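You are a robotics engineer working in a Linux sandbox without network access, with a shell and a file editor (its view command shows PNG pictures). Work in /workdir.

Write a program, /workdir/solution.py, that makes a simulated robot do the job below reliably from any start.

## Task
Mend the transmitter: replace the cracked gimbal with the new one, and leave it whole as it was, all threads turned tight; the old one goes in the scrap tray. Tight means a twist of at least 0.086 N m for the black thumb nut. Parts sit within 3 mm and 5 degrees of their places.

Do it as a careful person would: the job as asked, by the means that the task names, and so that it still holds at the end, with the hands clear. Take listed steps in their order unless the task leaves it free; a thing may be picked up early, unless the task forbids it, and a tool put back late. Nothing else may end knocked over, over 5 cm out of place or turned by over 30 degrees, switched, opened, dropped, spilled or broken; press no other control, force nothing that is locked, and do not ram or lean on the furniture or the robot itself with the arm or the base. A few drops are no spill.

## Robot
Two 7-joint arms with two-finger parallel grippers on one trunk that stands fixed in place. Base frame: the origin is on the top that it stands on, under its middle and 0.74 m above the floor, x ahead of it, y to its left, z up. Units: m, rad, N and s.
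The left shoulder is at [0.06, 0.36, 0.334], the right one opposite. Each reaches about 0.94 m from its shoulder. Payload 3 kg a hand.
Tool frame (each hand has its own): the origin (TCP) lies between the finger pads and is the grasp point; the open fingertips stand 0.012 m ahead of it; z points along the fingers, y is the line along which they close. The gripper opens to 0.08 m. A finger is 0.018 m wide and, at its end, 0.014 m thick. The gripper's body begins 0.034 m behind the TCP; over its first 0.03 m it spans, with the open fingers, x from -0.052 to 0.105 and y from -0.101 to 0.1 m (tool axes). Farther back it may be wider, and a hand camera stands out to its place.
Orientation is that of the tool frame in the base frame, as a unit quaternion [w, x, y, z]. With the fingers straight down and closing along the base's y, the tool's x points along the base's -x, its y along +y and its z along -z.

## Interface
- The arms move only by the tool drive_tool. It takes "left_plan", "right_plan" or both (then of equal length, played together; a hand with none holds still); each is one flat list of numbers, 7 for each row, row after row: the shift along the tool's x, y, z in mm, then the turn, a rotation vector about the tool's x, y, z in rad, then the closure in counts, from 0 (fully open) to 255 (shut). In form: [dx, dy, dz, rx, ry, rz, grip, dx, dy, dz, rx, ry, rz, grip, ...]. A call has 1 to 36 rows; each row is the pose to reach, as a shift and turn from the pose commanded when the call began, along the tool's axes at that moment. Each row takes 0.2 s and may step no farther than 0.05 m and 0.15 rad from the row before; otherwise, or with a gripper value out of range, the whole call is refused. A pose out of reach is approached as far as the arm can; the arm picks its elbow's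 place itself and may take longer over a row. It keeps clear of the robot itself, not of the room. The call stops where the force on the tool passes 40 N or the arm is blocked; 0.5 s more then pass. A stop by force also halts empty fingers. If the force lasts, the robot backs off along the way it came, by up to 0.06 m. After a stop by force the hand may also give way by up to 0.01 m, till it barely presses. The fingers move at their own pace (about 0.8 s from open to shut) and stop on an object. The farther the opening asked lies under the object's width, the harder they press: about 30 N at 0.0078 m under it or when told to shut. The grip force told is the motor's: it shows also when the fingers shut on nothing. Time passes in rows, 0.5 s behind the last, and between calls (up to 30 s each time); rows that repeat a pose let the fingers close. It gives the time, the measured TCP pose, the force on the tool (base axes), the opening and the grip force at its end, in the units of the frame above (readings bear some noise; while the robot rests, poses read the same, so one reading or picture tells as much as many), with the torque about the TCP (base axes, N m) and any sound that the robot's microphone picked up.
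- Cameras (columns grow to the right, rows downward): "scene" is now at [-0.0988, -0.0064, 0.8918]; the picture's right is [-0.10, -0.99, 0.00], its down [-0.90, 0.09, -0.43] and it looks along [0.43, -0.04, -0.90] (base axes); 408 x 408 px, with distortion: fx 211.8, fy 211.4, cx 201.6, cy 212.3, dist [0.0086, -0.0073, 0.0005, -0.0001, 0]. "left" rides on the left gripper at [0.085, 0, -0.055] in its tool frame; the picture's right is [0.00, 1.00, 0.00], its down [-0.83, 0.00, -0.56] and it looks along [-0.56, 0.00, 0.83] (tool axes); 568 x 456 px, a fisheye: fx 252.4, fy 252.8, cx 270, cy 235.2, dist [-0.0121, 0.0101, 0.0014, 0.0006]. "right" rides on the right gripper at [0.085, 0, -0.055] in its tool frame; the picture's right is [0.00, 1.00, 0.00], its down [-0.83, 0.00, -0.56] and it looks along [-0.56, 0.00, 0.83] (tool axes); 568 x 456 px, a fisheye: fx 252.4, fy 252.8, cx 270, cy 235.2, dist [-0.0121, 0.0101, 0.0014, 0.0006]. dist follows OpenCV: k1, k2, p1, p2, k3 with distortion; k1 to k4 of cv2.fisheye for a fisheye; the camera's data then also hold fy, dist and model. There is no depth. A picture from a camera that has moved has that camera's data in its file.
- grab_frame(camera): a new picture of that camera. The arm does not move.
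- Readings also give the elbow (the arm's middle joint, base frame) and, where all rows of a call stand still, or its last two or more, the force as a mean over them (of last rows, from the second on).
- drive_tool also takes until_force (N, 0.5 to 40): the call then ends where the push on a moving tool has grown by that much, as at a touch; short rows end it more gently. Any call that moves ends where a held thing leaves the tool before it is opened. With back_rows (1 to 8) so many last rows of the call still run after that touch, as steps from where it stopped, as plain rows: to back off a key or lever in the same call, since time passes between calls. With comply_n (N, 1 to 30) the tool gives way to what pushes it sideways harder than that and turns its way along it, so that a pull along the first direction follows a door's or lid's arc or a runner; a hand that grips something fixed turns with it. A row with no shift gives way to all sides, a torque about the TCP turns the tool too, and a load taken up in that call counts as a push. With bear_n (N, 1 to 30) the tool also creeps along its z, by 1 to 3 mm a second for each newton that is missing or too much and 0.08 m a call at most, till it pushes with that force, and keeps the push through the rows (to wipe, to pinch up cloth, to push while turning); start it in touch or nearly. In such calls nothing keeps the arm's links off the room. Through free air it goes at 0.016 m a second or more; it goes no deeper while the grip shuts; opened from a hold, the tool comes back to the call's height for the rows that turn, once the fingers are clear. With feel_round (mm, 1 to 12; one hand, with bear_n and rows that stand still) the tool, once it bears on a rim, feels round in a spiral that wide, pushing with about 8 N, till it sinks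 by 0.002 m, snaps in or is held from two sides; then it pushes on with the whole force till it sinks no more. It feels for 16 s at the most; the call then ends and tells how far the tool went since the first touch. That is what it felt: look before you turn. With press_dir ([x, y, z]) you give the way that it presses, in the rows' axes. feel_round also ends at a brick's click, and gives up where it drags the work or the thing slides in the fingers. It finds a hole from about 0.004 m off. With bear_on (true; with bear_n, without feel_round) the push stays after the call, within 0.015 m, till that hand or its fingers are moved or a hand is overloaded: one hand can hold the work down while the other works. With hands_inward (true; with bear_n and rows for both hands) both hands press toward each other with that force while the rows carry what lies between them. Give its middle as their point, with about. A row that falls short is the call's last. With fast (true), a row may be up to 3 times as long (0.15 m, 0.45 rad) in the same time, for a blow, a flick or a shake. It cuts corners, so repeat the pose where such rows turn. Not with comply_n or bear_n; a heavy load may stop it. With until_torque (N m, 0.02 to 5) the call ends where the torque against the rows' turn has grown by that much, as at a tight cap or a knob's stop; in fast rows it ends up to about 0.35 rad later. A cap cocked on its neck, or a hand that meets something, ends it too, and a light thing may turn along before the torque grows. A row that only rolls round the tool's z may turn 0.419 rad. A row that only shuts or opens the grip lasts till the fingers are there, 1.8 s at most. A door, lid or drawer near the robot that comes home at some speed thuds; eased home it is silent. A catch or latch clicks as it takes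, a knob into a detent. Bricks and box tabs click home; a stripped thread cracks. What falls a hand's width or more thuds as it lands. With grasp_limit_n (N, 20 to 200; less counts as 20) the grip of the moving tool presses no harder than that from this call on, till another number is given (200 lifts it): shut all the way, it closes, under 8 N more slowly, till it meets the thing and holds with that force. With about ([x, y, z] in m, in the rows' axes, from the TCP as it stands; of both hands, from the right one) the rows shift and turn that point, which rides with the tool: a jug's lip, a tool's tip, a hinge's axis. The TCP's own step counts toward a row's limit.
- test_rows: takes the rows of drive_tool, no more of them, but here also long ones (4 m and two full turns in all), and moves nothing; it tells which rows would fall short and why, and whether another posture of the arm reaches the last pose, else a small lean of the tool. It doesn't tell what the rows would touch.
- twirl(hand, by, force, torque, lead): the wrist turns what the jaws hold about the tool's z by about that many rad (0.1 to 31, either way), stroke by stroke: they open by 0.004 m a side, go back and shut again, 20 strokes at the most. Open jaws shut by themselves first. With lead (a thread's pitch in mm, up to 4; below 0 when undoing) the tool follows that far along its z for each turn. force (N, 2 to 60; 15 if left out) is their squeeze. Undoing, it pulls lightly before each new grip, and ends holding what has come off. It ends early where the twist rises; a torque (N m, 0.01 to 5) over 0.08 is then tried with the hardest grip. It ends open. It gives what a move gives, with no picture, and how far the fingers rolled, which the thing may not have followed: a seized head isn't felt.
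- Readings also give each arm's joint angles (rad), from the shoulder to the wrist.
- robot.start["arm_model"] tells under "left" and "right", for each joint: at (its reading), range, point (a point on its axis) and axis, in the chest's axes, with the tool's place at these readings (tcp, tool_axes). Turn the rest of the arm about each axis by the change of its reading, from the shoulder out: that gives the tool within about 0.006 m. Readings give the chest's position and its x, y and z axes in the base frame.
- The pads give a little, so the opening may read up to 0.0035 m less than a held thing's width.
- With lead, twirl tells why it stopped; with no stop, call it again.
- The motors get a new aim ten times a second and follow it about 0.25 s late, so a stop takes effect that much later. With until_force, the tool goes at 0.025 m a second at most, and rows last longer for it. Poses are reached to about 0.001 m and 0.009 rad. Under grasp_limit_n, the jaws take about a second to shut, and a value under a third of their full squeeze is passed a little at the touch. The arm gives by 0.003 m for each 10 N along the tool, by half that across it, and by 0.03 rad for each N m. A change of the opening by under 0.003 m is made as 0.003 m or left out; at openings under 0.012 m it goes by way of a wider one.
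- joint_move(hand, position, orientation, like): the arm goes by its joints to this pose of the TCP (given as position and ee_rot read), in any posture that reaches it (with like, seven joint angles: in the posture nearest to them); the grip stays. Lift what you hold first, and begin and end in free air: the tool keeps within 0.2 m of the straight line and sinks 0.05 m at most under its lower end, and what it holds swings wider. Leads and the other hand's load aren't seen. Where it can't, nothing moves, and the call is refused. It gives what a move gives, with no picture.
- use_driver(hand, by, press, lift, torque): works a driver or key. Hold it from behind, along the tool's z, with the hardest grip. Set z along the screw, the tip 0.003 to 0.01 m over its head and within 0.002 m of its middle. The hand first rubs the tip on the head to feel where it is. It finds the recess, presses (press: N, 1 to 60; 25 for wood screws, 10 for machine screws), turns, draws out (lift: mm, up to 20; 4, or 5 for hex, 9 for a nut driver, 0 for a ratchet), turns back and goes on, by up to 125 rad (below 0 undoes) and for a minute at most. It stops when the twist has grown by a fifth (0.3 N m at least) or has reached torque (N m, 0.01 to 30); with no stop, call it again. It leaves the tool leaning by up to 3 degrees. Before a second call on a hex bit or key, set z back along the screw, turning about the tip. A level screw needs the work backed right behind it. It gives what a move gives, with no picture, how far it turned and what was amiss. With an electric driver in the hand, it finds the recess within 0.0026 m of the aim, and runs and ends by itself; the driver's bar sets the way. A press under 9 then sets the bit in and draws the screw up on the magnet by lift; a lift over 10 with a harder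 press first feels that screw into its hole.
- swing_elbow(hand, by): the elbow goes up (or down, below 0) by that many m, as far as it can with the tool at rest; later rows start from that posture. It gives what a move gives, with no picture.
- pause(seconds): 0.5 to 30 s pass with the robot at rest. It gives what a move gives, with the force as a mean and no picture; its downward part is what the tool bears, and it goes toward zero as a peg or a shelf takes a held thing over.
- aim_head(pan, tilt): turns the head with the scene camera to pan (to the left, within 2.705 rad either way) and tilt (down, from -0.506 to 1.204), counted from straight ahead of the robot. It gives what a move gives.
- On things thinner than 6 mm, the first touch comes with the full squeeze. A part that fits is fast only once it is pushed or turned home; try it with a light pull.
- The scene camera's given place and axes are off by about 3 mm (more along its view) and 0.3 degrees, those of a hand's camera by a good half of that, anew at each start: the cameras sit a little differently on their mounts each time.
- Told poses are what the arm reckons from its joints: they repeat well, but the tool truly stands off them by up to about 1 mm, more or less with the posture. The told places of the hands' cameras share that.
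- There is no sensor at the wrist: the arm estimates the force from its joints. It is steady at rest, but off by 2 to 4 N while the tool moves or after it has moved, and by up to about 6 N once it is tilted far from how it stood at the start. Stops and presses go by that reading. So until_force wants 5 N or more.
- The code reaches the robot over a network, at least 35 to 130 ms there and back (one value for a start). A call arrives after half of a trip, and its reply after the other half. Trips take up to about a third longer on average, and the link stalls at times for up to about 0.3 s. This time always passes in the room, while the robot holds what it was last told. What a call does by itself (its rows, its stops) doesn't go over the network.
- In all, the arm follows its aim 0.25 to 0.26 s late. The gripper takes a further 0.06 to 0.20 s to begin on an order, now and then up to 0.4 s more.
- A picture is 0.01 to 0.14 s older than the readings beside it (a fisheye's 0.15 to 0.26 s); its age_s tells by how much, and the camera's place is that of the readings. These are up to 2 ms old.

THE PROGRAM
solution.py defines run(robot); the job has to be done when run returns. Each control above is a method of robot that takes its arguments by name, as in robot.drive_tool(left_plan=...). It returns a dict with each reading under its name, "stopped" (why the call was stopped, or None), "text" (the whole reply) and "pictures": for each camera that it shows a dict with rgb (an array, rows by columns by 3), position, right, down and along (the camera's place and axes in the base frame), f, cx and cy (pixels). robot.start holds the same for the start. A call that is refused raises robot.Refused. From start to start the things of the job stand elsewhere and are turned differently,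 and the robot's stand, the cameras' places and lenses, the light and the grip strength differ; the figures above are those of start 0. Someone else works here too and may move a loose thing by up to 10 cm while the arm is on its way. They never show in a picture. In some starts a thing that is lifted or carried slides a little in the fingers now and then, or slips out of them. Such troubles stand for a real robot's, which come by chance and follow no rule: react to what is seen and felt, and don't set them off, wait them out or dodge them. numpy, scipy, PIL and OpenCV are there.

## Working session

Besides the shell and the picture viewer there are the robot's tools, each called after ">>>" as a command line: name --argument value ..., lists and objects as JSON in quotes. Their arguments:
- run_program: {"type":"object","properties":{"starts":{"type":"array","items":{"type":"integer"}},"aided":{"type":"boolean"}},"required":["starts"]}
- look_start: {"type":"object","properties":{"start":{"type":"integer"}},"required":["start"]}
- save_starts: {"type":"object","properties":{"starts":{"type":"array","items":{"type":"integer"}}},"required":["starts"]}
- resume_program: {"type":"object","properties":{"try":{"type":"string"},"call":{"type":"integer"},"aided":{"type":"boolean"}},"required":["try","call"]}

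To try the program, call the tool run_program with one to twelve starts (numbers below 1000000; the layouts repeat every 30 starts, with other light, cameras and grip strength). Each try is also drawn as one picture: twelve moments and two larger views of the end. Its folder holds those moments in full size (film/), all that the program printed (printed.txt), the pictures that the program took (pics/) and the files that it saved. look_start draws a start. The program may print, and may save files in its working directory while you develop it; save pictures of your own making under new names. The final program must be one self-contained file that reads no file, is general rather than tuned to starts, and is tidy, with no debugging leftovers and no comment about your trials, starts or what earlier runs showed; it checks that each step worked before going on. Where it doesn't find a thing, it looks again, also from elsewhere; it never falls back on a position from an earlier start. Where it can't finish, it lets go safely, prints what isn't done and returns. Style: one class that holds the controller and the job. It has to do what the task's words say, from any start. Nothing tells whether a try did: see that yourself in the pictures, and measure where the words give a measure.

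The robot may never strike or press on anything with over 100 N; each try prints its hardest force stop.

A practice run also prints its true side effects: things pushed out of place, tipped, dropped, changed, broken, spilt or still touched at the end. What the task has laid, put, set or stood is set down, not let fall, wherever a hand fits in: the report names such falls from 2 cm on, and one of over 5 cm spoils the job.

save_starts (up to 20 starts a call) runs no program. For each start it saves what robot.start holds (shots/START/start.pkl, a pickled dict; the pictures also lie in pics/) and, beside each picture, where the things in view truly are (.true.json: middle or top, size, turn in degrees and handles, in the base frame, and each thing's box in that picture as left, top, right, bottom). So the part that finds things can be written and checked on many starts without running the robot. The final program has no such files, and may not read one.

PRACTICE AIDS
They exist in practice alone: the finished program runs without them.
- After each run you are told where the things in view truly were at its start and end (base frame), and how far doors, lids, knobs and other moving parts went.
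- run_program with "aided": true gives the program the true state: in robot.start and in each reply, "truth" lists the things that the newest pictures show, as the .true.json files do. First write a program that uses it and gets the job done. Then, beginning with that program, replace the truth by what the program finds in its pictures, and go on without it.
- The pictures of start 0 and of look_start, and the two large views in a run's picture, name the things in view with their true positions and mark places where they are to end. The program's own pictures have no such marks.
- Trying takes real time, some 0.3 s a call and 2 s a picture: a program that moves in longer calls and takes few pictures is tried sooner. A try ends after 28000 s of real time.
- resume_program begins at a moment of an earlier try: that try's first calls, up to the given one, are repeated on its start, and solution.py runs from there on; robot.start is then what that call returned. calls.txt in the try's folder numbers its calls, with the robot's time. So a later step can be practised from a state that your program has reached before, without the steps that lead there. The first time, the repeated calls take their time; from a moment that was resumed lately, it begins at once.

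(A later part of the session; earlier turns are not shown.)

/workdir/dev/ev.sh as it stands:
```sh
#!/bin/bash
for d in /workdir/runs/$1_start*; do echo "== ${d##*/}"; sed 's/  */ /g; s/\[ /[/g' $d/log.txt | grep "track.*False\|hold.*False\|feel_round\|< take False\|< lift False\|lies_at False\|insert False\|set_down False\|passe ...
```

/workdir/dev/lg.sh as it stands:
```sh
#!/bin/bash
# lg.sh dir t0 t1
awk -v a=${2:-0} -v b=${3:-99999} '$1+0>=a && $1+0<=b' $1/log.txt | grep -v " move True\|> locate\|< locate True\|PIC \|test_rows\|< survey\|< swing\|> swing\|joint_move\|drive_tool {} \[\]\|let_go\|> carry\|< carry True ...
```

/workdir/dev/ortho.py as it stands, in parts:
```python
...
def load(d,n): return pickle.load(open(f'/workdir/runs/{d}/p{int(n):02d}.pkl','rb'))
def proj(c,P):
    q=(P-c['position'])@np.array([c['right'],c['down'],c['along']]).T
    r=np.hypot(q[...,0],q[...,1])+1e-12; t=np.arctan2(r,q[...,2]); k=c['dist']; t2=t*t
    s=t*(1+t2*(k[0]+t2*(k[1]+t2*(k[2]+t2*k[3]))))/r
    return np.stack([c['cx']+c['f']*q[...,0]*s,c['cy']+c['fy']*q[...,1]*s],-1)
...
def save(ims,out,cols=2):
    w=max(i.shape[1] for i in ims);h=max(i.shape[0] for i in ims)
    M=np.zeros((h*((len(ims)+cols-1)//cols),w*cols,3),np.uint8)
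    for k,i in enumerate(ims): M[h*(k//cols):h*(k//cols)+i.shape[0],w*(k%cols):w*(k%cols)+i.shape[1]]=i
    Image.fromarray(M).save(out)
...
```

```bash
cd /workdir/dev && cat > t30.py <<'EOF'
from ortho import *
ims=[]
for d,n in (('014_start10',7),('014_start24',7),('014_start35',12),('014_start36',7),('014_start1',7),('014_start1',21),('014_start10',8),('014_start24',8),('014_start13',7),('014_start36',8),('006_start2',3),('006_start2',10),('014_start22',7),('014_start22',21),('014_start22',8)):
    c=load(d,n); t=[t for t in c['truth'] if 'black' in t['name'] and t['tilt']>25][0]
    p=proj(c,np.array(t['centre'])); dist=np.linalg.norm(c['position']-t['centre']); r=int(252*0.02/dist)
    im=cv2.getRectSubPix(c['rgb'],(2*r,2*r),tuple(p)); im=cv2.resize(im,(240,240),interpolation=cv2.INTER_CUBIC); im=(255*(im/255)**0.7).astype(np.uint8)
    cv2.putText(im,f"{d[4:]}:{n} y{t['yaw']} t{t['tilt']}",(0,12),0,0.45,(255,255,0)); ims.append(im)
save(ims,'o.png',5)
EOF
python3 t30.py; ./lg.sh ../runs/014_start22 95 400 130 | grep -v "track \(face\|scrap\|new\|lower\)" | head -40
```

```text
 107.7 > set_down fn
 107.7 > hover fn None
 107.7 drive_tool {} ['right hand out of reach, approached as far as the arm can: row 3 (row 3: joint 7 at its end (1 is at the sh
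 109.1 move False [399.3 -60.2 125. 0. 0. 0. ] off [-125.9 54. 0.5 -40.9 0.2 -0.2] F [-1.6, -2.3, 0.0] gap 15.4 q [-0.6 1.3 1.5 2.
 109.1 < hover False
 109.1 > give_up_hold
 110.1 hold right thumb nut True q 0.99 [0. -0. -15. -0. -0. 0.1] [273.2 -6.1 110.5 -40.9 0.3 -0. ] ERR [0.2 -0.1 0.5] yaw -22.9 t
 113.8 move False [273.2 -6.1 15. -40.9 0.2 -0.1] off [-0.4 -0.2 52.1 0.1 -0. 0. ] F [-0.6, -1.3, 1.1] gap 15.4 q [-0.6 1.3 1.4 2.
 114.7 move False [273.2 -6.1 15. -40.9 0.2 -0.1] off [-0.2 -0.3 52.1 -0. -0.1 0.1] F [-0.1, -1.4, 1.4] gap 15.4 q [-0.6 1.3 1.4 2
 117.5 < give_up_hold False
 117.5 < set_down False
 117.5 > set_aside right thumb nut
 117.5 > survey lower shell scrap tray new gimbal right thumb nut
 117.5 drive_tool {} ['right hand out of reach, approached as far as the arm can: row 1 (row 1: joint 7 at its end (1 is at the sh
 118.8 move False [314.8 79.8 280. 0. 0. 0. ] off [-41.2 -85. -152.9 -40.2 0.2 -0.2] F [0.0, -1.2, -0.5] gap 80.0 q [-0.6 1.5 1.6 
 123.3 pause {} ['stops so far: 1, the hardest at 54 N'] [195.1 46.4 103. ] gap 0.0791 0.0 F [-10.3, -1.2, 2.4] q [0.3 0.4 0.9 2.4
 124.3 < locate False [335.7 -159.2 10.3 -0.4 0. 0. ] ERR [-0.3 0.8 0.3] yaw -0.4 tilt 0
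 124.3 track right thumb nut False q 0.15 [272.8 -6.4 52.1 -40.9 0.2 0.1] ERR [-6.2 19.6 42.1] yaw 118.1 tilt 180
 124.3 < locate False [272.8 -6.4 52.1 -40.9 0.2 0.1] ERR [-6.2 19.6 42.1] yaw 118.1 tilt 180
 124.3 drive_tool {} ['stops so far: 1, the hardest at 54 N'] [198.1 46. 124.6] gap 0.08 0.0 F [-1.3, -0.4, -0.8] q [0.2 0.3 1. 2.
 125.4 drive_tool {} ['stops so far: 1, the hardest at 54 N'] [336.6 -50.8 280. ] gap 0.08 0.0 F [-2.0, 0.6, -0.5] q [-0.1 -0.5 0.
 130.4 pause {} ['stops so far: 1, the hardest at 54 N'] [336.6 -50.8 279.9] gap 0.08 0.1 F [-1.9, 0.6, -0.4] q [-0.1 -0.5 0.9 2.5
 131.4 track right thumb nut False q 0.16 [272.8 -6.4 52.1 -40.9 0.2 0.1] ERR [-6.2 19.6 42.1] yaw 118.1 tilt 180
 131.4 < locate False [272.8 -6.4 52.1 -40.9 0.2 0.1] ERR [-6.2 19.6 42.1] yaw 118.1 tilt 180
 131.4 drive_tool {} ['stops so far: 1, the hardest at 54 N'] [334.6 210.2 278.8] gap 0.08 0.0 F [-1.5, -0.3, -1.6] q [0.2 0.5 1. 
 133.9 pause {} ['stops so far: 1, the hardest at 54 N'] [334.6 210.1 278.8] gap 0.08 0.0 F [-1.4, -0.5, -1.6] q [0.2 0.5 1. 1.8 -
 134.9 track right thumb nut False q 0.18 [272.8 -6.4 52.1 -40.9 0.2 0.1] ERR [-6.2 19.6 42.1] yaw 118.1 tilt 180
 134.9 < locate False [272.8 -6.4 52.1 -40.9 0.2 0.1] ERR [-6.2 19.6 42.1] yaw 118.1 tilt 180
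 134.9 drive_tool {} ['stops so far: 1, the hardest at 54 N'] [393.8 79.3 280.5] gap 0.08 0.1 F [-0.7, -1.5, -1.9] q [-0.3 0.2 1.3
 139.5 pause {} ['stops so far: 1, the hardest at 54 N'] [395.3 79.3 279.8] gap 0.08 0.1 F [-0.5, -0.9, -0.7] q [0.8 0.1 0.1 2.1 -
 140.5 track right thumb nut False q 0.63 [272.8 -6.4 52.1 -40.9 0.2 0.1] ERR [-6.2 19.6 42.1] yaw 118.1 tilt 180
 140.5 < free_spot [291.1 239.5 19. 0. 0. 0. ]
 140.5 > fetch right thumb nut [291.1 239.5 19. 0. 0. 0. ]
 140.5 > use_arm right
 140.5 < use_arm None
 140.5 < choose_grip [0. 0. 14.7 0. 0. 0. ]
 140.5 > take right thumb nut [0. 0. 14.7 0. 0. 0. ]
 140.5 drive_tool {} ['stops so far: 1, the hardest at 54 N'] [278.5 -26.7 124.9] gap 0.026 0.0 F [0.0, -0.4, -0.4] q [0.9 -0. 0.1
 142.9 pause {} ['stops so far: 1, the hardest at 54 N'] [278.7 -26.5 125.1] gap 0.026 0.1 F [0.0, -0.5, -0.4] q [0.9 -0. 0.1 2.7 
 144.0 track right thumb nut True q 0.66 [278.6 -25.9 9. 0. -0. -0. ] ERR [-0.4 0.1 -1. ] yaw 159.0 tilt 180
```

View /workdir/dev/o.png

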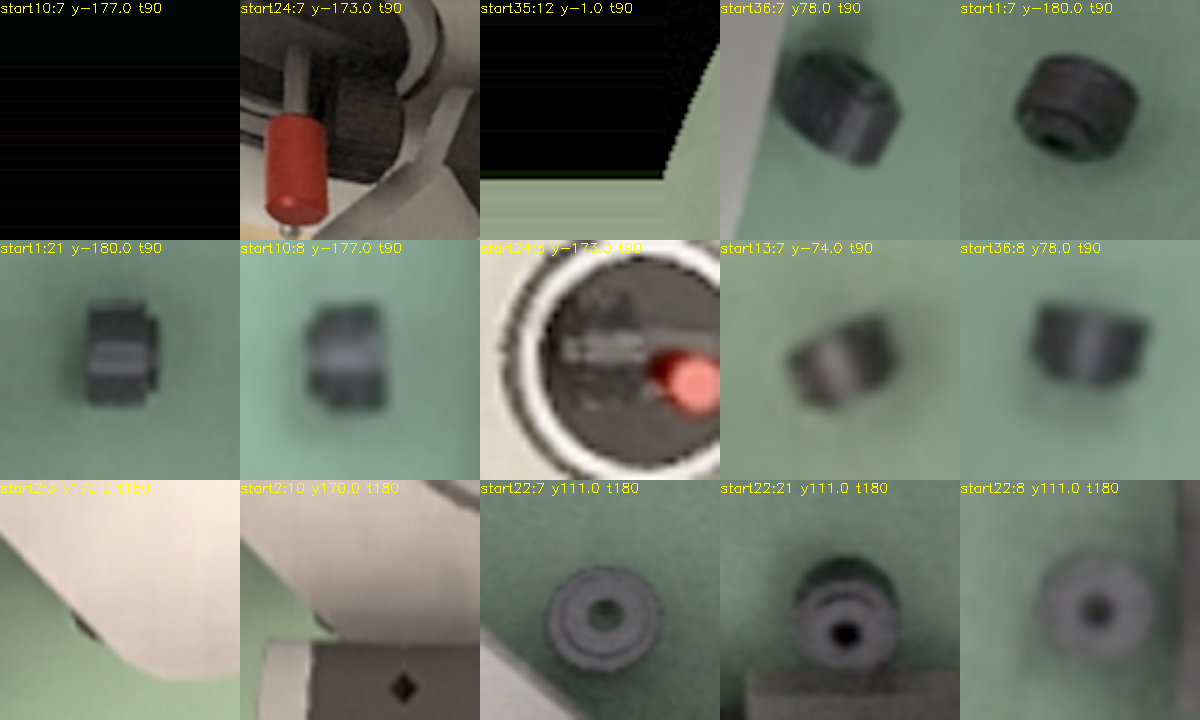

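```bash
cd /workdir && cat core.py dev/hook.py > solution.py && cp core.py dev/core_018.py && python3 -c "import solution"
```

```text
(no output)
```

>>> run_program --starts '[4,15,20,21,23,25,26,27,29,58,38,33]' --aided true

```text
start 4: the program ran to its end; ended at 708 s after 393 calls; force stops 0; side effects: none; picture: runs/018_start4/film.png
truly, at the start (base frame, m): new gimbal middle [0.197, -0.135, 0.042], turned 142.0 degrees; right gimbal middle [0.278, -0.016, 0.048], turned -90.0 degrees; gimbal clamp middle [0.278, 0.03, 0.053], turned -90.0 degrees; white face shell middle [0.27, 0.03, 0.05], turned -90.0 degrees; black thumb nut middle [0.226, 0.096, 0.058], turned -90.0 degrees; black thumb nut middle [0.226, -0.036, 0.058], turned -90.0 degrees; cracked gimbal middle [0.278, 0.076, 0.048], turned -90.0 degrees; scrap tray top [0.336, -0.21, 0.014], turned 90.0 degrees; transmitter leaflet middle [0.579, 0.041, 0.133], turned -84.0 degrees; scrap tray middle [0.336, -0.21, 0.024], turned -90.0 degrees
truly, at the end (base frame, m): new gimbal middle [0.277, 0.075, 0.048], turned -90.0 degrees; right gimbal middle [0.277, -0.017, 0.048], turned -90.0 degrees; gimbal clamp middle [0.277, 0.029, 0.053], turned -90.0 degrees; white face shell middle [0.269, 0.03, 0.05], turned -90.0 degrees; black thumb nut middle [0.225, 0.095, 0.058], turned 81.0 degrees; black thumb nut middle [0.225, -0.037, 0.058], turned 81.0 degrees; cracked gimbal middle [0.336, -0.211, 0.046], turned -90.0 degrees; scrap tray top [0.336, -0.21, 0.014], turned 90.0 degrees; battery pack leaflet middle [0.553, 0.62, 0.133], turned -90.0 degrees; orange fuse middle [0.397, 0.445, 0.02], turned -90.0 degrees; gold thumb nut middle [0.392, 0.558,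 0.006], turned -90.0 degrees; gold thumb nut middle [0.342, 0.558, 0.006], turned -90.0 degrees; copper bus plate middle [0.36, 0.627, 0.006], turned -90.0 degrees; blue pack lid middle [0.327, 0.435, 0.017], turned -90.0 degrees; cell holder middle [0.26, 0.62, 0.055], turned -90.0 degrees; copper bus plate middle [0.36, 0.703, 0.006], turned -90.0 degrees
The transmitter is mended and the cracked gimbal is in the scrap tray.
t 707.7 pics 72 calls 393

start 15: the program ran to its end; ended at 692 s after 377 calls; force stops 0; side effects: none; picture: runs/018_start15/film.png
truly, at the start (base frame, m): new gimbal middle [0.228, -0.078, 0.042], turned -90.0 degrees; right gimbal middle [0.278, 0.034, 0.048], turned -90.0 degrees; gimbal clamp middle [0.278, 0.08, 0.053], turned -90.0 degrees; white face shell middle [0.27, 0.08, 0.05], turned -90.0 degrees; black thumb nut middle [0.226, 0.146, 0.058], turned -90.0 degrees; black thumb nut middle [0.226, 0.014, 0.058], turned -90.0 degrees; cracked gimbal middle [0.278, 0.126, 0.048], turned -90.0 degrees; scrap tray top [0.336, -0.16, 0.014], turned 90.0 degrees; transmitter leaflet middle [0.579, 0.013, 0.133], turned -86.0 degrees; green repair board middle [0.315, 0.08, 0.01], turned -90.0 degrees; orange fuse middle [0.397, 0.495, 0.02], turned -90.0 degrees; transmitter lower shell middle [0.284, 0.08, 0.036], turned -90.0 degrees; blue pack lid middle [0.327, 0.485, 0.017], turned -90.0 degrees
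truly, at the end (base frame, m): new gimbal middle [0.277, 0.126, 0.048], turned -90.0 degrees; right gimbal middle [0.277, 0.033, 0.048], turned -90.0 degrees; gimbal clamp middle [0.277, 0.08, 0.053], turned -90.0 degrees; white face shell middle [0.269, 0.08, 0.05], turned -90.0 degrees; black thumb nut middle [0.225, 0.146, 0.058], turned 83.0 degrees; black thumb nut middle [0.225, 0.014, 0.058], turned 83.0 degrees; cracked gimbal middle [0.336, -0.162, 0.046], turned -90.0 degrees; scrap tray top [0.336, -0.16, 0.014], turned 90.0 degrees; battery pack leaflet middle [0.554, 0.67, 0.133], turned -90.0 degrees; orange fuse middle [0.397, 0.495, 0.02], turned -90.0 degrees; gold thumb nut middle [0.392, 0.608, 0.006], turned -90.0 degrees; blue pack lid middle [0.327, 0.485, 0.017], turned -90.0 degrees; gold thumb nut middle [0.342, 0.608, 0.006], turned -90.0 degrees; copper bus plate middle [0.36, 0.677, 0.006], turned -90.0 degrees; cell holder middle [0.26, 0.67, 0.055], turned -90.0 degrees; grey cell spacer middle [0.24, 0.485, 0.01], turned -90.0 degrees
The transmitter is mended and the cracked gimbal is in the scrap tray.
t 692.1 pics 70 calls 377

start 20: the program ran to its end; ended at 714 s after 391 calls; force stops 0; side effects: none; picture: runs/018_start20/film.png
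truly, at the start (base frame, m): new gimbal middle [0.224, -0.133, 0.042], turned -165.0 degrees; right gimbal middle [0.278, 0.034, 0.048], turned -90.0 degrees; gimbal clamp middle [0.278, 0.08, 0.053], turned -90.0 degrees; white face shell middle [0.27, 0.08, 0.05], turned -90.0 degrees; black thumb nut middle [0.226, 0.146, 0.058], turned -90.0 degrees; black thumb nut middle [0.226, 0.014, 0.058], turned -90.0 degrees; cracked gimbal middle [0.278, 0.126, 0.048], turned -90.0 degrees; scrap tray top [0.336, -0.16, 0.014], turned 90.0 degrees; transmitter leaflet middle [0.578, 0.002, 0.133], turned -92.0 degrees; scrap tray middle [0.336, -0.16, 0.024], turned -90.0 degrees; green repair board middle [0.315, 0.08, 0.01], turned -90.0 degrees; orange fuse middle [0.397, 0.495, 0.02], turned -90.0 degrees; transmitter lower shell middle [0.284, 0.08, 0.036], turned -90.0 degrees; blue pack lid middle [0.327, 0.485, 0.017], turned -90.0 degrees
truly, at the end (base frame, m): new gimbal middle [0.277, 0.126, 0.048], turned -90.0 degrees; right gimbal middle [0.277, 0.034, 0.048], turned -90.0 degrees; gimbal clamp middle [0.277, 0.079, 0.053], turned -91.0 degrees; white face shell middle [0.269, 0.08, 0.05], turned -91.0 degrees; black thumb nut middle [0.226, 0.146, 0.058], turned 83.0 degrees; black thumb nut middle [0.225, 0.014, 0.058], turned 84.0 degrees; cracked gimbal middle [0.336, -0.161, 0.046], turned -90.0 degrees; scrap tray top [0.336, -0.16, 0.014], turned 90.0 degrees; battery pack leaflet middle [0.554, 0.67, 0.133], turned -90.0 degrees; orange fuse middle [0.397, 0.495, 0.02], turned -90.0 degrees; gold thumb nut middle [0.392, 0.608, 0.006], turned -90.0 degrees; blue pack lid middle [0.327, 0.485, 0.017], turned -90.0 degrees; gold thumb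 nut middle [0.342, 0.608, 0.006], turned -90.0 degrees; copper bus plate middle [0.36, 0.677, 0.006], turned -90.0 degrees; cell holder middle [0.26, 0.67, 0.055], turned -90.0 degrees; grey cell spacer middle [0.24, 0.485, 0.01], turned -90.0 degrees
The transmitter is mended and the cracked gimbal is in the scrap tray.
t 713.6 pics 72 calls 391

start 21: the program ran to its end; ended at 719 s after 394 calls; force stops 0; side effects: none; picture: runs/018_start21/film.png
truly, at the start (base frame, m): new gimbal middle [0.229, -0.167, 0.042], turned -127.0 degrees; right gimbal middle [0.278, 0.034, 0.048], turned -90.0 degrees; white face shell middle [0.27, 0.08, 0.05], turned -90.0 degrees; black thumb nut middle [0.226, 0.146, 0.058], turned -90.0 degrees; black thumb nut middle [0.226, 0.014, 0.058], turned -90.0 degrees; cracked gimbal middle [0.278, 0.126, 0.048], turned -90.0 degrees; scrap tray top [0.336, -0.16, 0.014], turned 90.0 degrees; transmitter leaflet middle [0.613, 0.044, 0.133], turned -91.0 degrees; scrap tray middle [0.336, -0.16, 0.024], turned -90.0 degrees; orange fuse middle [0.397, 0.495, 0.02], turned -90.0 degrees
truly, at the end (base frame, m): new gimbal middle [0.277, 0.125, 0.048], turned -90.0 degrees; right gimbal middle [0.277, 0.034, 0.048], turned -90.0 degrees; gimbal clamp middle [0.277, 0.079, 0.053], turned -89.0 degrees; white face shell middle [0.268, 0.08, 0.05], turned -90.0 degrees; black thumb nut middle [0.225, 0.145, 0.058], turned 83.0 degrees; black thumb nut middle [0.225, 0.013, 0.058], turned 83.0 degrees; cracked gimbal middle [0.336, -0.161, 0.046], turned -90.0 degrees; scrap tray top [0.336, -0.16, 0.014], turned 90.0 degrees; battery pack leaflet middle [0.554, 0.67, 0.133], turned -90.0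 degrees; orange fuse middle [0.397, 0.495, 0.02], turned -90.0 degrees; gold thumb nut middle [0.392, 0.608, 0.006], turned -90.0 degrees; blue pack lid middle [0.327, 0.485, 0.017], turned -90.0 degrees; gold thumb nut middle [0.342, 0.608, 0.006], turned -90.0 degrees; copper bus plate middle [0.36, 0.677, 0.006], turned -90.0 degrees; cell holder middle [0.26, 0.67, 0.055], turned -90.0 degrees; grey cell spacer middle [0.24, 0.485, 0.01], turned -90.0 degrees
The transmitter is mended and the cracked gimbal is in the scrap tray.
t 719.1 pics 73 calls 394

start 23: the program ran to its end; ended at 691 s after 397 calls; force stops 0; side effects: none; picture: runs/018_start23/film.png
truly, at the start (base frame, m): new gimbal middle [0.2, -0.035, 0.042], turned 29.0 degrees; right gimbal middle [0.278, 0.084, 0.048], turned -90.0 degrees; gimbal clamp middle [0.278, 0.13, 0.053], turned -90.0 degrees; white face shell middle [0.27, 0.13, 0.05], turned -90.0 degrees; cracked gimbal middle [0.278, 0.176, 0.048], turned -90.0 degrees; scrap tray top [0.336, -0.11, 0.014], turned 90.0 degrees; orange fuse middle [0.397, 0.545, 0.02], turned -90.0 degrees; transmitter leaflet middle [0.605, 0.113, 0.133], turned -85.0 degrees; blue pack lid middle [0.327, 0.535, 0.017], turned -90.0 degrees; battery pack leaflet middle [0.553, 0.72, 0.133], turned -90.0 degrees; gold thumb nut middle [0.392, 0.658, 0.006], turned -90.0 degrees; scrap tray middle [0.336, -0.11, 0.024], turned -90.0 degrees; gold thumb nut middle [0.342, 0.658, 0.006], turned -90.0 degrees; grey cell spacer middle [0.24, 0.535, 0.01], turned -90.0 degrees; copper bus plate middle [0.36, 0.727, 0.006], turned -90.0 degrees; green repair board middle [0.315, 0.13, 0.01], turned -90.0 degrees
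truly, at the end (base frame, m): new gimbal middle [0.277, 0.177, 0.048], turned -90.0 degrees; right gimbal middle [0.277, 0.085, 0.048], turned -90.0 degrees; gimbal clamp middle [0.277, 0.131, 0.053], turned -90.0 degrees; white face shell middle [0.269, 0.131, 0.05], turned -90.0 degrees; cracked gimbal middle [0.336, -0.11, 0.046], turned -90.0 degrees; scrap tray top [0.336, -0.11, 0.014], turned 90.0 degrees; orange fuse middle [0.397, 0.545, 0.02], turned -90.0 degrees; battery pack leaflet middle [0.553, 0.72, 0.133], turned -90.0 degrees; blue pack lid middle [0.327, 0.535, 0.017], turned -90.0 degrees; gold thumb nut middle [0.392, 0.658, 0.006], turned -90.0 degrees; gold thumb nut middle [0.342, 0.658, 0.006], turned -90.0 degrees; grey cell spacer middle [0.24, 0.535, 0.01], turned -90.0 degrees; copper bus plate middle [0.36, 0.727, 0.006], turned -90.0 degrees; orange t-shirt middle [0.183, -0.622, 0.04], its own corners (two of the hem, then the upper outer ends) [[0.193, -0.504, 0.002], [0.202, -0.633, 0.002], [0.08, -0.521, 0.002], [0.254, -0.549, 0.001]], the middle of its top edge [0.16, -0.756, 0.005], 13% lying open; cell holder middle [0.26, 0.72, 0.055], turned -90.0 degrees
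The transmitter is mended and the cracked gimbal is in the scrap tray.
t 691.0 pics 75 calls 397

start 25: the program ran to its end; ended at 701 s after 394 calls; force stops 0; side effects: none; picture: runs/018_start25/film.png
truly, at the start (base frame, m): new gimbal middle [0.224, -0.124, 0.042], turned 145.0 degrees; right gimbal middle [0.278, 0.034, 0.048], turned -90.0 degrees; gimbal clamp middle [0.278, 0.08, 0.053], turned -90.0 degrees; white face shell middle [0.27, 0.08, 0.05], turned -90.0 degrees; black thumb nut middle [0.226, 0.146, 0.058], turned -90.0 degrees; black thumb nut middle [0.226, 0.014, 0.058], turned -90.0 degrees; cracked gimbal middle [0.278, 0.126, 0.048], turned -90.0 degrees; scrap tray top [0.336, -0.16, 0.014], turned 90.0 degrees; transmitter leaflet middle [0.583, 0.038, 0.133], turned -97.0 degrees; scrap tray middle [0.336, -0.16, 0.024], turned -90.0 degrees; orange fuse middle [0.397, 0.495, 0.02], turned -90.0 degrees; battery pack leaflet middle [0.554, 0.67, 0.133], turned -90.0 degrees
truly, at the end (base frame, m): new gimbal middle [0.278, 0.125, 0.048], turned -90.0 degrees; right gimbal middle [0.278, 0.033, 0.048], turned -90.0 degrees; gimbal clamp middle [0.278, 0.079, 0.053], turned -90.0 degrees; white face shell middle [0.269, 0.079, 0.05], turned -91.0 degrees; black thumb nut middle [0.226, 0.146, 0.058], turned 83.0 degrees; black thumb nut middle [0.225, 0.014, 0.058], turned 84.0 degrees; cracked gimbal middle [0.336, -0.161, 0.046], turned -90.0 degrees; scrap tray top [0.336, -0.16, 0.014], turned 90.0 degrees; battery pack leaflet middle [0.554, 0.67, 0.133], turned -90.0 degrees; orange fuse middle [0.397, 0.495, 0.02], turned -90.0 degrees; gold thumb nut middle [0.392, 0.608, 0.006],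 turned -90.0 degrees; blue pack lid middle [0.327, 0.485, 0.017], turned -90.0 degrees; gold thumb nut middle [0.342, 0.608, 0.006], turned -90.0 degrees; copper bus plate middle [0.36, 0.677, 0.006], turned -90.0 degrees; cell holder middle [0.26, 0.67, 0.055], turned -90.0 degrees; grey cell spacer middle [0.24, 0.485, 0.01], turned -90.0 degrees
The transmitter is mended and the cracked gimbal is in the scrap tray.
t 701.2 pics 73 calls 394

start 26: the program ran to its end; ended at 709 s after 391 calls; force stops 0; side effects: none; picture: runs/018_start26/film.png
truly, at the start (base frame, m): new gimbal middle [0.205, -0.102, 0.042], turned 0.0 degrees; right gimbal middle [0.278, 0.034, 0.048], turned -90.0 degrees; gimbal clamp middle [0.278, 0.08, 0.053], turned -90.0 degrees; white face shell middle [0.27, 0.08, 0.05], turned -90.0 degrees; black thumb nut middle [0.226, 0.146, 0.058], turned -90.0 degrees; black thumb nut middle [0.226, 0.014, 0.058], turned -90.0 degrees; cracked gimbal middle [0.278, 0.126, 0.048], turned -90.0 degrees; scrap tray top [0.336, -0.16, 0.014], turned 90.0 degrees; transmitter leaflet middle [0.583, 0.046, 0.133], turned -98.0 degrees; scrap tray middle [0.336, -0.16, 0.024], turned -90.0 degrees; orange fuse middle [0.397, 0.495, 0.02], turned -90.0 degrees; blue pack lid middle [0.327, 0.485, 0.017], turned -90.0 degrees; green repair board middle [0.315, 0.08, 0.01], turned -90.0 degrees
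truly, at the end (base frame, m): new gimbal middle [0.277, 0.127, 0.048], turned -90.0 degrees; right gimbal middle [0.277, 0.035, 0.048], turned -90.0 degrees; gimbal clamp middle [0.276, 0.08, 0.053], turned -90.0 degrees; white face shell middle [0.269, 0.082, 0.05], turned -90.0 degrees; black thumb nut middle [0.225, 0.147, 0.058], turned 85.0 degrees; black thumb nut middle [0.225, 0.015, 0.058], turned 84.0 degrees; cracked gimbal middle [0.336, -0.16, 0.046], turned -90.0 degrees; scrap tray top [0.336, -0.16, 0.014], turned 90.0 degrees; battery pack leaflet middle [0.554, 0.67, 0.133], turned -90.0 degrees; orange fuse middle [0.397, 0.495, 0.02], turned -90.0 degrees; gold thumb nut middle [0.392, 0.608, 0.006], turned -90.0 degrees; blue pack lid middle [0.327, 0.485, 0.017], turned -90.0 degrees; gold thumb nut middle [0.342, 0.608, 0.006], turned -90.0 degrees; copper bus plate middle [0.36, 0.677, 0.006], turned -90.0 degrees; cell holder middle [0.26, 0.67, 0.055], turned -90.0 degrees; grey cell spacer middle [0.24, 0.485, 0.01], turned -90.0 degrees
The transmitter is mended and the cracked gimbal is in the scrap tray.
t 708.5 pics 72 calls 391

start 27: the program ran to its end; ended at 734 s after 392 calls; force stops 0; side effects: none; picture: runs/018_start27/film.png
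truly, at the start (base frame, m): new gimbal middle [0.215, -0.158, 0.042], turned -68.0 degrees; right gimbal middle [0.278, 0.034, 0.048], turned -90.0 degrees; gimbal clamp middle [0.278, 0.08, 0.053], turned -90.0 degrees; white face shell middle [0.27, 0.08, 0.05], turned -90.0 degrees; black thumb nut middle [0.226, 0.146, 0.058], turned -90.0 degrees; black thumb nut middle [0.226, 0.014, 0.058], turned -90.0 degrees; cracked gimbal middle [0.278, 0.126, 0.048], turned -90.0 degrees; scrap tray top [0.336, -0.16, 0.014], turned 90.0 degrees; transmitter leaflet middle [0.571, 0.062, 0.133], turned -86.0 degrees; orange fuse middle [0.397, 0.495, 0.02], turned -90.0 degrees; scrap tray middle [0.336, -0.16, 0.024], turned -90.0 degrees; battery pack leaflet middle [0.553, 0.67, 0.133], turned -90.0 degrees; blue pack lid middle [0.327, 0.485, 0.017], turned -90.0 degrees; gold thumb nut middle [0.392, 0.608, 0.006], turned -90.0 degrees; green repair board middle [0.315, 0.08, 0.01], turned -90.0 degrees; gold thumb nut middle [0.342, 0.608, 0.006], turned -90.0 degrees
truly, at the end (base frame, m): new gimbal middle [0.277, 0.126, 0.048], turned -90.0 degrees; right gimbal middle [0.278, 0.034, 0.048], turned -90.0 degrees; gimbal clamp middle [0.277, 0.079, 0.053], turned -90.0 degrees; white face shell middle [0.269, 0.079, 0.05], turned -90.0 degrees; black thumb nut middle [0.225, 0.145, 0.058], turned 84.0 degrees; black thumb nut middle [0.225, 0.013, 0.058], turned 84.0 degrees; cracked gimbal middle [0.337, -0.161, 0.046], turned -90.0 degrees; scrap tray top [0.336, -0.16, 0.014], turned 90.0 degrees; battery pack leaflet middle [0.553, 0.67, 0.133], turned -90.0 degrees; orange fuse middle [0.397, 0.495, 0.02], turned -90.0 degrees; gold thumb nut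 middle [0.392, 0.608, 0.006], turned -90.0 degrees; blue pack lid middle [0.327, 0.485, 0.017], turned -90.0 degrees; gold thumb nut middle [0.342, 0.608, 0.006], turned -90.0 degrees; copper bus plate middle [0.36, 0.677, 0.006], turned -90.0 degrees; cell holder middle [0.26, 0.67, 0.055], turned -90.0 degrees; grey cell spacer middle [0.24, 0.485, 0.01], turned -90.0 degrees
The transmitter is mended and the cracked gimbal is in the scrap tray.
t 734.1 pics 72 calls 392

start 29: the program ran to its end; ended at 123 s after 80 calls; force stops 0; side effects: none; picture: runs/018_start29/film.png
truly, at the start (base frame, m): new gimbal middle [0.207, -0.073, 0.042], turned -6.0 degrees; right gimbal middle [0.278, 0.134, 0.048], turned -90.0 degrees; gimbal clamp middle [0.278, 0.18, 0.053], turned -90.0 degrees; white face shell middle [0.27, 0.18, 0.05], turned -90.0 degrees; black thumb nut middle [0.226, 0.246, 0.058], turned -90.0 degrees; black thumb nut middle [0.226, 0.114, 0.058], turned -90.0 degrees; cracked gimbal middle [0.278, 0.226, 0.048], turned -90.0 degrees; scrap tray top [0.336, -0.06, 0.014], turned 90.0 degrees; transmitter leaflet middle [0.578, 0.11, 0.133], turned -84.0 degrees; scrap tray middle [0.336, -0.06, 0.024], turned -90.0 degrees; orange fuse middle [0.397, 0.595, 0.02], turned -90.0 degrees; blue pack lid middle [0.327, 0.585, 0.017], turned -90.0 degrees; green repair board middle [0.315, 0.18, 0.01], turned -90.0 degrees; transmitter lower shell middle [0.284, 0.18, 0.036], turned -90.0 degrees; battery pack leaflet middle [0.554, 0.77, 0.133], turned -90.0 degrees; gold thumb nut middle [0.392, 0.708, 0.006], turned -90.0 degrees
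truly, at the end (base frame, m): new gimbal middle [0.207, -0.073, 0.042], turned -6.0 degrees; right gimbal middle [0.278, 0.134, 0.048], turned -90.0 degrees; gimbal clamp middle [0.278, 0.18, 0.053], turned -90.0 degrees; white face shell middle [0.27, 0.18, 0.05], turned -90.0 degrees; black thumb nut middle [0.226, 0.246, 0.058], turned -90.0 degrees; black thumb nut middle [0.399, 0.034, 0.016], turned 113.0 degrees; cracked gimbal middle [0.278, 0.226, 0.048], turned -90.0 degrees; scrap tray top [0.336, -0.06, 0.014], turned 90.0 degrees; orange fuse middle [0.397, 0.595, 0.02], turned -90.0 degrees; blue pack lid middle [0.327, 0.585, 0.017], turned -90.0 degrees; battery pack leaflet middle [0.554, 0.77, 0.133], turned -90.0 degrees; gold thumb nut middle [0.392, 0.708, 0.006], turned -90.0 degrees; gold thumb nut middle [0.342, 0.708, 0.006], turned -90.0 degrees; orange t-shirt middle [0.183, -0.572, 0.04], its own corners (two of the hem, then the upper outer ends) [[0.193, -0.455, 0.002], [0.202, -0.583, 0.002], [0.079, -0.471, 0.002], [0.254, -0.499, 0.001]], the middle of its top edge [0.159, -0.706, 0.005], 13% lying open; grey cell spacer middle [0.24, 0.585, 0.01], turned -90.0 degrees; copper bus plate middle [0.36, 0.777, 0.006], turned -90.0 degrees
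Stopped, because the hand has no room to turn a thumb nut. Not done: take off the left thumb nut; take off the face shell; take off the gimbal clamp; put the cracked gimbal in the scrap tray; fit the new gimbal; fit the gimbal clamp; fit the face shell; tighten the right thumb nut; tighten the left thumb nut.
t 122.6 pics 9 calls 80

start 58: the program ran to its end; ended at 123 s after 80 calls; force stops 0; side effects: none; picture: runs/018_start58/film.png
truly, at the start (base frame, m): new gimbal middle [0.224, -0.034, 0.042], turned -127.0 degrees; right gimbal middle [0.278, 0.134, 0.048], turned -90.0 degrees; gimbal clamp middle [0.278, 0.18, 0.053], turned -90.0 degrees; white face shell middle [0.27, 0.18, 0.05], turned -90.0 degrees; black thumb nut middle [0.226, 0.246, 0.058], turned -90.0 degrees; black thumb nut middle [0.226, 0.114, 0.058], turned -90.0 degrees; cracked gimbal middle [0.278, 0.226, 0.048], turned -90.0 degrees; scrap tray top [0.336, -0.06, 0.014], turned 90.0 degrees; transmitter leaflet middle [0.584, 0.072, 0.133], turned -94.0 degrees; orange fuse middle [0.397, 0.595, 0.02], turned -90.0 degrees; blue pack lid middle [0.327, 0.585, 0.017], turned -90.0 degrees; scrap tray middle [0.336, -0.06, 0.024], turned -90.0 degrees; battery pack leaflet middle [0.554, 0.77, 0.133], turned -90.0 degrees; gold thumb nut middle [0.392, 0.708, 0.006], turned -90.0 degrees; grey cell spacer middle [0.24, 0.585, 0.01], turned -90.0 degrees; gold thumb nut middle [0.342, 0.708, 0.006], turned -90.0 degrees
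truly, at the end (base frame, m): new gimbal middle [0.224, -0.034, 0.042], turned -127.0 degrees; right gimbal middle [0.277, 0.134, 0.048], turned -90.0 degrees; gimbal clamp middle [0.277, 0.18, 0.053], turned -90.0 degrees; white face shell middle [0.269, 0.18, 0.05], turned -90.0 degrees; black thumb nut middle [0.225, 0.246, 0.058], turned -90.0 degrees; black thumb nut middle [0.396, 0.034, 0.016], turned 113.0 degrees; cracked gimbal middle [0.277, 0.226, 0.048], turned -90.0 degrees; scrap tray top [0.336, -0.06, 0.014], turned 90.0 degrees; orange fuse middle [0.397, 0.595, 0.02], turned -90.0 degrees; blue pack lid middle [0.327, 0.585, 0.017], turned -90.0 degrees; battery pack leaflet middle [0.554, 0.77, 0.133], turned -90.0 degrees; gold thumb nut middle [0.392, 0.708, 0.006], turned -90.0 degrees; gold thumb nut middle [0.342, 0.708, 0.006], turned -90.0 degrees; orange t-shirt middle [0.183, -0.572, 0.04], its own corners (two of the hem, then the upper outer ends) [[0.193, -0.455, 0.002], [0.202, -0.583, 0.002], [0.079, -0.471, 0.002], [0.254, -0.499, 0.001]], the middle of its top edge [0.159, -0.706, 0.005], 13% lying open; grey cell spacer middle [0.24, 0.585, 0.01], turned -90.0 degrees; copper bus plate middle [0.36, 0.777, 0.006], turned -90.0 degrees
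Stopped, because the hand has no room to turn a thumb nut. Not done: take off the left thumb nut; take off the face shell; take off the gimbal clamp; put the cracked gimbal in the scrap tray; fit the new gimbal; fit the gimbal clamp; fit the face shell; tighten the right thumb nut; tighten the left thumb nut.
t 123.2 pics 9 calls 80

start 38: the program ran to its end; ended at 776 s after 456 calls; force stops 0; side effects: none; picture: runs/018_start38/film.png
truly, at the start (base frame, m): new gimbal middle [0.216, -0.177, 0.042], turned 25.0 degrees; right gimbal middle [0.278, 0.034, 0.048], turned -90.0 degrees; gimbal clamp middle [0.278, 0.08, 0.053], turned -90.0 degrees; white face shell middle [0.27, 0.08, 0.05], turned -90.0 degrees; black thumb nut middle [0.226, 0.146, 0.058], turned -90.0 degrees; black thumb nut middle [0.226, 0.014, 0.058], turned -90.0 degrees; cracked gimbal middle [0.278, 0.126, 0.048], turned -90.0 degrees; scrap tray top [0.336, -0.16, 0.014], turned 90.0 degrees; scrap tray middle [0.336, -0.16, 0.024], turned -90.0 degrees; transmitter leaflet middle [0.591, 0.079, 0.133], turned -90.0 degrees; orange fuse middle [0.397, 0.495, 0.02], turned -90.0 degrees; green repair board middle [0.315, 0.08, 0.01], turned -90.0 degrees
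truly, at the end (base frame, m): new gimbal middle [0.277, 0.126, 0.048], turned -90.0 degrees; right gimbal middle [0.277, 0.034, 0.048], turned -90.0 degrees; gimbal clamp middle [0.277, 0.079, 0.053], turned -90.0 degrees; white face shell middle [0.269, 0.081, 0.05], turned -89.0 degrees; black thumb nut middle [0.225, 0.146, 0.058], turned 83.0 degrees; black thumb nut middle [0.225, 0.014, 0.058], turned 85.0 degrees; cracked gimbal middle [0.336, -0.161, 0.046], turned -90.0 degrees; scrap tray top [0.336, -0.16, 0.014], turned 90.0 degrees; battery pack leaflet middle [0.554, 0.67, 0.133], turned -90.0 degrees; orange fuse middle [0.397, 0.495, 0.02], turned -90.0 degrees; gold thumb nut middle [0.392, 0.608, 0.006], turned -90.0 degrees; blue pack lid middle [0.327, 0.485, 0.017], turned -90.0 degrees; gold thumb nut middle [0.342, 0.608, 0.006], turned -90.0 degrees; copper bus plate middle [0.36, 0.677, 0.006], turned -90.0 degrees; cell holder middle [0.26, 0.67, 0.055], turned -90.0 degrees; grey cell spacer middle [0.24, 0.485, 0.01], turned -90.0 degrees
The transmitter is mended and the cracked gimbal is in the scrap tray.
t 775.5 pics 82 calls 456

start 33: the program ran to its end; ended at 687 s after 376 calls; force stops 0; side effects: none; picture: runs/018_start33/film.png
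truly, at the start (base frame, m): new gimbal middle [0.181, -0.069, 0.04], turned -126.0 degrees; right gimbal middle [0.278, 0.084, 0.048], turned -90.0 degrees; gimbal clamp middle [0.278, 0.13, 0.053], turned -90.0 degrees; white face shell middle [0.27, 0.13, 0.05], turned -90.0 degrees; black thumb nut middle [0.226, 0.196, 0.058], turned -90.0 degrees; black thumb nut middle [0.226, 0.064, 0.058], turned -90.0 degrees; cracked gimbal middle [0.278, 0.176, 0.048], turned -90.0 degrees; scrap tray top [0.336, -0.11, 0.014], turned 90.0 degrees; transmitter leaflet middle [0.607, 0.098, 0.133], turned -88.0 degrees; scrap tray middle [0.336, -0.11, 0.024], turned -90.0 degrees; orange fuse middle [0.397, 0.545, 0.02], turned -90.0 degrees; green repair board middle [0.315, 0.13, 0.01], turned -90.0 degrees; battery pack leaflet middle [0.553, 0.72, 0.133], turned -90.0 degrees; transmitter lower shell middle [0.284, 0.13, 0.036], turned -90.0 degrees; blue pack lid middle [0.327, 0.535, 0.017], turned -90.0 degrees; gold thumb nut middle [0.392, 0.658, 0.006], turned -90.0 degrees
truly, at the end (base frame, m): new gimbal middle [0.277, 0.175, 0.048], turned -90.0 degrees; right gimbal middle [0.277, 0.084, 0.048], turned -90.0 degrees; gimbal clamp middle [0.277, 0.13, 0.053], turned -90.0 degrees; white face shell middle [0.269, 0.13, 0.05], turned -90.0 degrees; black thumb nut middle [0.225, 0.195, 0.058], turned 82.0 degrees; black thumb nut middle [0.225, 0.063, 0.058], turned 83.0 degrees; cracked gimbal middle [0.336, -0.11, 0.046], turned -90.0 degrees; scrap tray top [0.336, -0.11, 0.014], turned 90.0 degrees; orange fuse middle [0.397, 0.545, 0.02], turned -90.0 degrees; battery pack leaflet middle [0.553, 0.72, 0.133], turned -90.0 degrees; blue pack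 lid middle [0.327, 0.535, 0.017], turned -90.0 degrees; gold thumb nut middle [0.392, 0.658, 0.006], turned -90.0 degrees; gold thumb nut middle [0.342, 0.658, 0.006], turned -90.0 degrees; grey cell spacer middle [0.24, 0.535, 0.01], turned -90.0 degrees; copper bus plate middle [0.36, 0.727, 0.006], turned -90.0 degrees; orange t-shirt middle [0.183, -0.622, 0.04], its own corners (two of the hem, then the upper outer ends) [[0.193, -0.504, 0.002], [0.202, -0.633, 0.002], [0.08, -0.521, 0.002], [0.254, -0.549, 0.001]], the middle of its top edge [0.16, -0.756, 0.005], 13% lying open
The transmitter is mended and the cracked gimbal is in the scrap tray.
t 687.2 pics 70 calls 376
```

```bash
cd /workdir/dev; ./ev.sh 018 8 150; grep -A60 "> unscrew left" ../runs/018_start29/log.txt | grep "test_rows\|cannot" | sed 's/  */ /g' | cut -c1-420 | sed -n '1,6p;25,44p'; grep -B1 -A3 "stroke_at" ../runs/014_start28/log.txt ../runs/011_start28/log.txt | sed 's/  */ /g' | cut -c1-300 | head -30
```

```text
== 018_start15
== 018_start20
== 018_start21
== 018_start23
 405.4 track face shell False q 0.17 [294.9 328.1 10.4 0.1 0.1 -0.1] ERR [-61.1 1.1 -0.1] yaw 2.1 tilt 0
 407.0 < take False
 409.9 track face shell False q 0.10 [294.9 328.1 10.4 0.1 0.1 -0.1] ERR [-61.1 1.1 -0.1] yaw 2.1 tilt 0
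== 018_start25
== 018_start26
== 018_start27
== 018_start29
== 018_start33
== 018_start38
 231.2 drive_tool {} ['stopped in row 4 (right hand): the held thing left the tool; the commanded pose is now the measured one'] [285.6 277.4 53.7] ga
 233.9 < set_down False
 235.0 hold face shell False q 0.00 [7.7 0.1 -32. 0.1 0.2 0.2] [293.4 277.1 39.7 -0.3 0. 0. ] ERR [-0.6 2.1 29.2] yaw -0.3 tilt 0
 236.2 hold face shell False q 0.00 [7.7 0.1 -32. 0.1 0.2 0.2] [293.4 277.1 57.7 -0.3 0. 0. ] ERR [-0.6 2.1 47.2] yaw -0.3 tilt 0
 239.8 < give_up_hold False
 242.9 track face shell False q 0.16 [293.4 277.1 57.7 -0.3 0. 0. ] ERR [-0.6 1.1 47.2] yaw -0.3 tilt 0
== 018_start4
== 018_start58
 115.1 test_rows {} ["right hand would fall short: row 2, 4, 5, 6 (row 2: the arm would meet the robot's body; short by 0.016 m and 0.0 rad; another posture of the arm reaches the last pose)"]
 115.1 cannot reach [227.2 244.8 67. 179.5 0. 0. ]
 115.1 test_rows {} ["right hand would fall short: row 3, 4, 5, 6 (row 3: the arm would meet the robot's body; short by 0.0 m and 0.279 rad; another posture of the arm reaches the last pose)"]
 115.1 cannot reach [ 227.2 244.8 67. -164.5 0. 0. ]
 115.1 test_rows {} ["right hand would fall short: row 3, 4, 5, 6 (row 3: the arm would meet the robot's body; short by 0.0 m and 0.559 rad; another posture of the arm reaches the last pose)"]
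 115.1 cannot reach [ 227.2 244.8 67. -148.5 0. 0. ]
 115.1 test_rows {} ["right hand would fall short: row 3, 4, 6 (row 3: the arm would meet the robot's body; short by 0.041 m and 0.0 rad; another posture of the arm reaches the last pose)"]
 115.1 cannot reach [ 227.2 244.8 67. -145.5 0. 0. ]
 115.1 test_rows {} ["right hand would fall short: row 5, 6 (row 5: the arm would meet the robot's body; short by 0.0 m and 4.381 rad; no clear posture reaches the last pose from here; it does with the tool turned by [0.175, 0.209, 0.0] rad about the base axes)"]
 115.1 cannot reach [ 227.2 244.8 67. -129.5 0. 0. ]
 115.1 test_rows {} ["right hand would fall short: row 2, 4 (row 2: the arm would meet the robot's body; short by 0.016 m and 0.0 rad; another posture of the arm reaches the last pose)"]
 115.1 cannot reach [227.2 244.8 67. 89.5 0. 0. ]
 115.1 test_rows {} ["right hand would fall short: row 3, 4 (row 3: the arm would meet the robot's body; short by 0.0 m and 0.314 rad; another posture of the arm reaches the last pose)"]
 115.1 cannot reach [227.2 244.8 67. 105.5 0. 0. ]
 115.1 test_rows {} ["right hand would fall short: row 3, 4 (row 3: the arm would meet the robot's body; short by 0.0 m and 0.593 rad; another posture of the arm reaches the last pose)"]
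 115.1 cannot reach [227.2 244.8 67. 121.5 0. 0. ]
 115.1 test_rows {} ["right hand would fall short: row 3, 4 (row 3: the arm would meet the robot's body; short by 0.0 m and 0.873 rad; another posture of the arm reaches the last pose)"]
 115.1 cannot reach [227.2 244.8 67. 137.5 0. 0. ]
 115.1 test_rows {} ["right hand would fall short: row 2, 3, 4 (row 2: the arm would meet the robot's body; short by 0.043 m and 0.0 rad; another posture of the arm reaches the last pose)"]
 115.1 cannot reach [227.2 244.8 67. 153.5 0. 0. ]
 115.1 test_rows {} ["right hand would fall short: row 3, 4 (row 3: the arm would meet the robot's body; short by 0.041 m and 0.0 rad; another posture of the arm reaches the last pose)"]
 115.1 cannot reach [227.2 244.8 67. 169.5 0. 0. ]
 115.1 test_rows {} ["right hand would fall short: row 5 (row 5: the arm would meet the robot's body; short by 0.0 m and 4.328 rad; another posture of the arm reaches the last pose)"]
 115.1 cannot reach [ 227.2 244.8 67. -174.5 0. 0. ]
../runs/014_start28/log.txt- 22.4 < free_spot [400.1 39.4 9.7 0. 0. 0. ]
../runs/014_start28/log.txt: 22.4 > stroke_at [227.2 113.2 51.7 0.1 0. 0. ]
../runs/014_start28/log.txt- 22.4 test_rows {} ["right hand would fall short: row 6, 7 (row 6: the arm would meet the robot's body; short by 0.0 m and 1.134 rad; another posture of the arm reaches the last pose)"]
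../runs/014_start28/log.txt- 22.4 cannot reach [227.2 113.2 66.4 -99.5 0. 0. ]
../runs/014_start28/log.txt- 22.4 test_rows {} ["right hand would fall short: row 5, 6 (row 5: the arm would meet the robot's body; short by 0.0 m and 1.169 rad; another posture of the arm reaches the last pose)"]
--
../runs/014_start28/log.txt- 22.4 cannot reach [ 227.2 113.2 66.4 -144.5 0. 0. ]
../runs/014_start28/log.txt: 22.4 < stroke_at (-9.5 170.5)
../runs/014_start28/log.txt- 22.4 > reach_nut right thumb nut -9.5
../runs/014_start28/log.txt- 25.1 move True [227.2 113.2 125. -9.5 0. 0. ] off [ 1.3 -0.2 -0.3 0.4 0.2 -0.1] F [-0.5, 0.8, -0.6] gap 26.3 q [ 0.7 0.3 0.5 2.4 -0.2 0.5 1.6] #25
../runs/014_start28/log.txt- 27.1 move True [227.2 113.2 94.4 -9.5 0. 0. ] off [-0.6 0.7 0.4 -0.2 0. -0.1] F [0.0, 1.4, -0.6] gap 26.3 q [ 0.8 0.3 0.4 2.4 -0.3 0.5 1.6] #26
--
../runs/014_start28/log.txt- 141.0 < free_spot [384.7 319.7 10. 0. 0. 0. ]
../runs/014_start28/log.txt: 141.0 > stroke_at [226.9 244.7 52. 0.7 0. 0. ]
../runs/014_start28/log.txt- 141.0 test_rows {} ["right hand would fall short: row 3, 4, 5, 6, 7 (row 3: the arm would meet the robot's body; short by 0.0 m and 0.209 rad; another posture of the arm reaches the last pose)"]
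../runs/014_start28/log.txt- 141.0 cannot reach [226.9 244.7 66.7 -95.4 0. 0. ]
../runs/014_start28/log.txt- 141.0 test_rows {} ["right hand would fall short: row 2, 3, 4, 5, 6 (row 2: the arm would meet the robot's body; short by 0.039 m and 0.0 rad; another posture of the arm reaches the last pose)"]
--
../runs/014_start28/log.txt- 141.0 cannot reach [ 226.9 244.7 66.7 -140.4 0. 0. ]
../runs/014_start28/log.txt: 141.0 < stroke_at (84.6 174.6)
../runs/014_start28/log.txt- 141.0 > reach_nut left thumb nut 84.6
../runs/014_start28/log.txt- 146.9 move True [226.9 244.7 125. 84.6 0. 0. ] off [ 0.4 0.6 0.5 -0.2 0.4 0.3] F [-1.8, -0.6, 0.6] gap 26.3 q [ 0.7 0.6 0.7 1.9 -0.5 0.8 0.2] #79
../runs/014_start28/log.txt- 149.0 move True [226.9 244.7 94.7 84.6 0. 0. ] off [-0.4 -0.3 -0.5 -0.2 0.2 0. ] F [-1.9, -0.4, 0.6] gap 26.3 q [ 0.7 0.7 0.6 1.9 -0.6 0.8 0.2] #80
--
../runs/014_start28/log.txt- 567.9 < fetch True
../runs/014_start28/log.txt: 567.9 > stroke_at [228.9 112.8 51.9 0.7 0. 0. ]
../runs/014_start28/log.txt- 567.9 test_rows {} ["right hand would fall short: row 6, 7 (row 6: the arm would meet the robot's body; short by 0.0 m and 1.152 rad; another posture of the arm reaches the last pose)"]
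../runs/014_start28/log.txt- 567.9 cannot reach [228.9 112.8 66.6 -99.7 0. 0. ]
../runs/014_start28/log.txt- 567.9 test_rows {} ["right hand would fall short: row 5, 6 (row 5: the arm would meet the robot's body; short by 0.0 m and 1.169 rad; another posture of the arm reaches the last pose)"]
--grep: ../runs/011_start28/log.txt: No such file or directory
```

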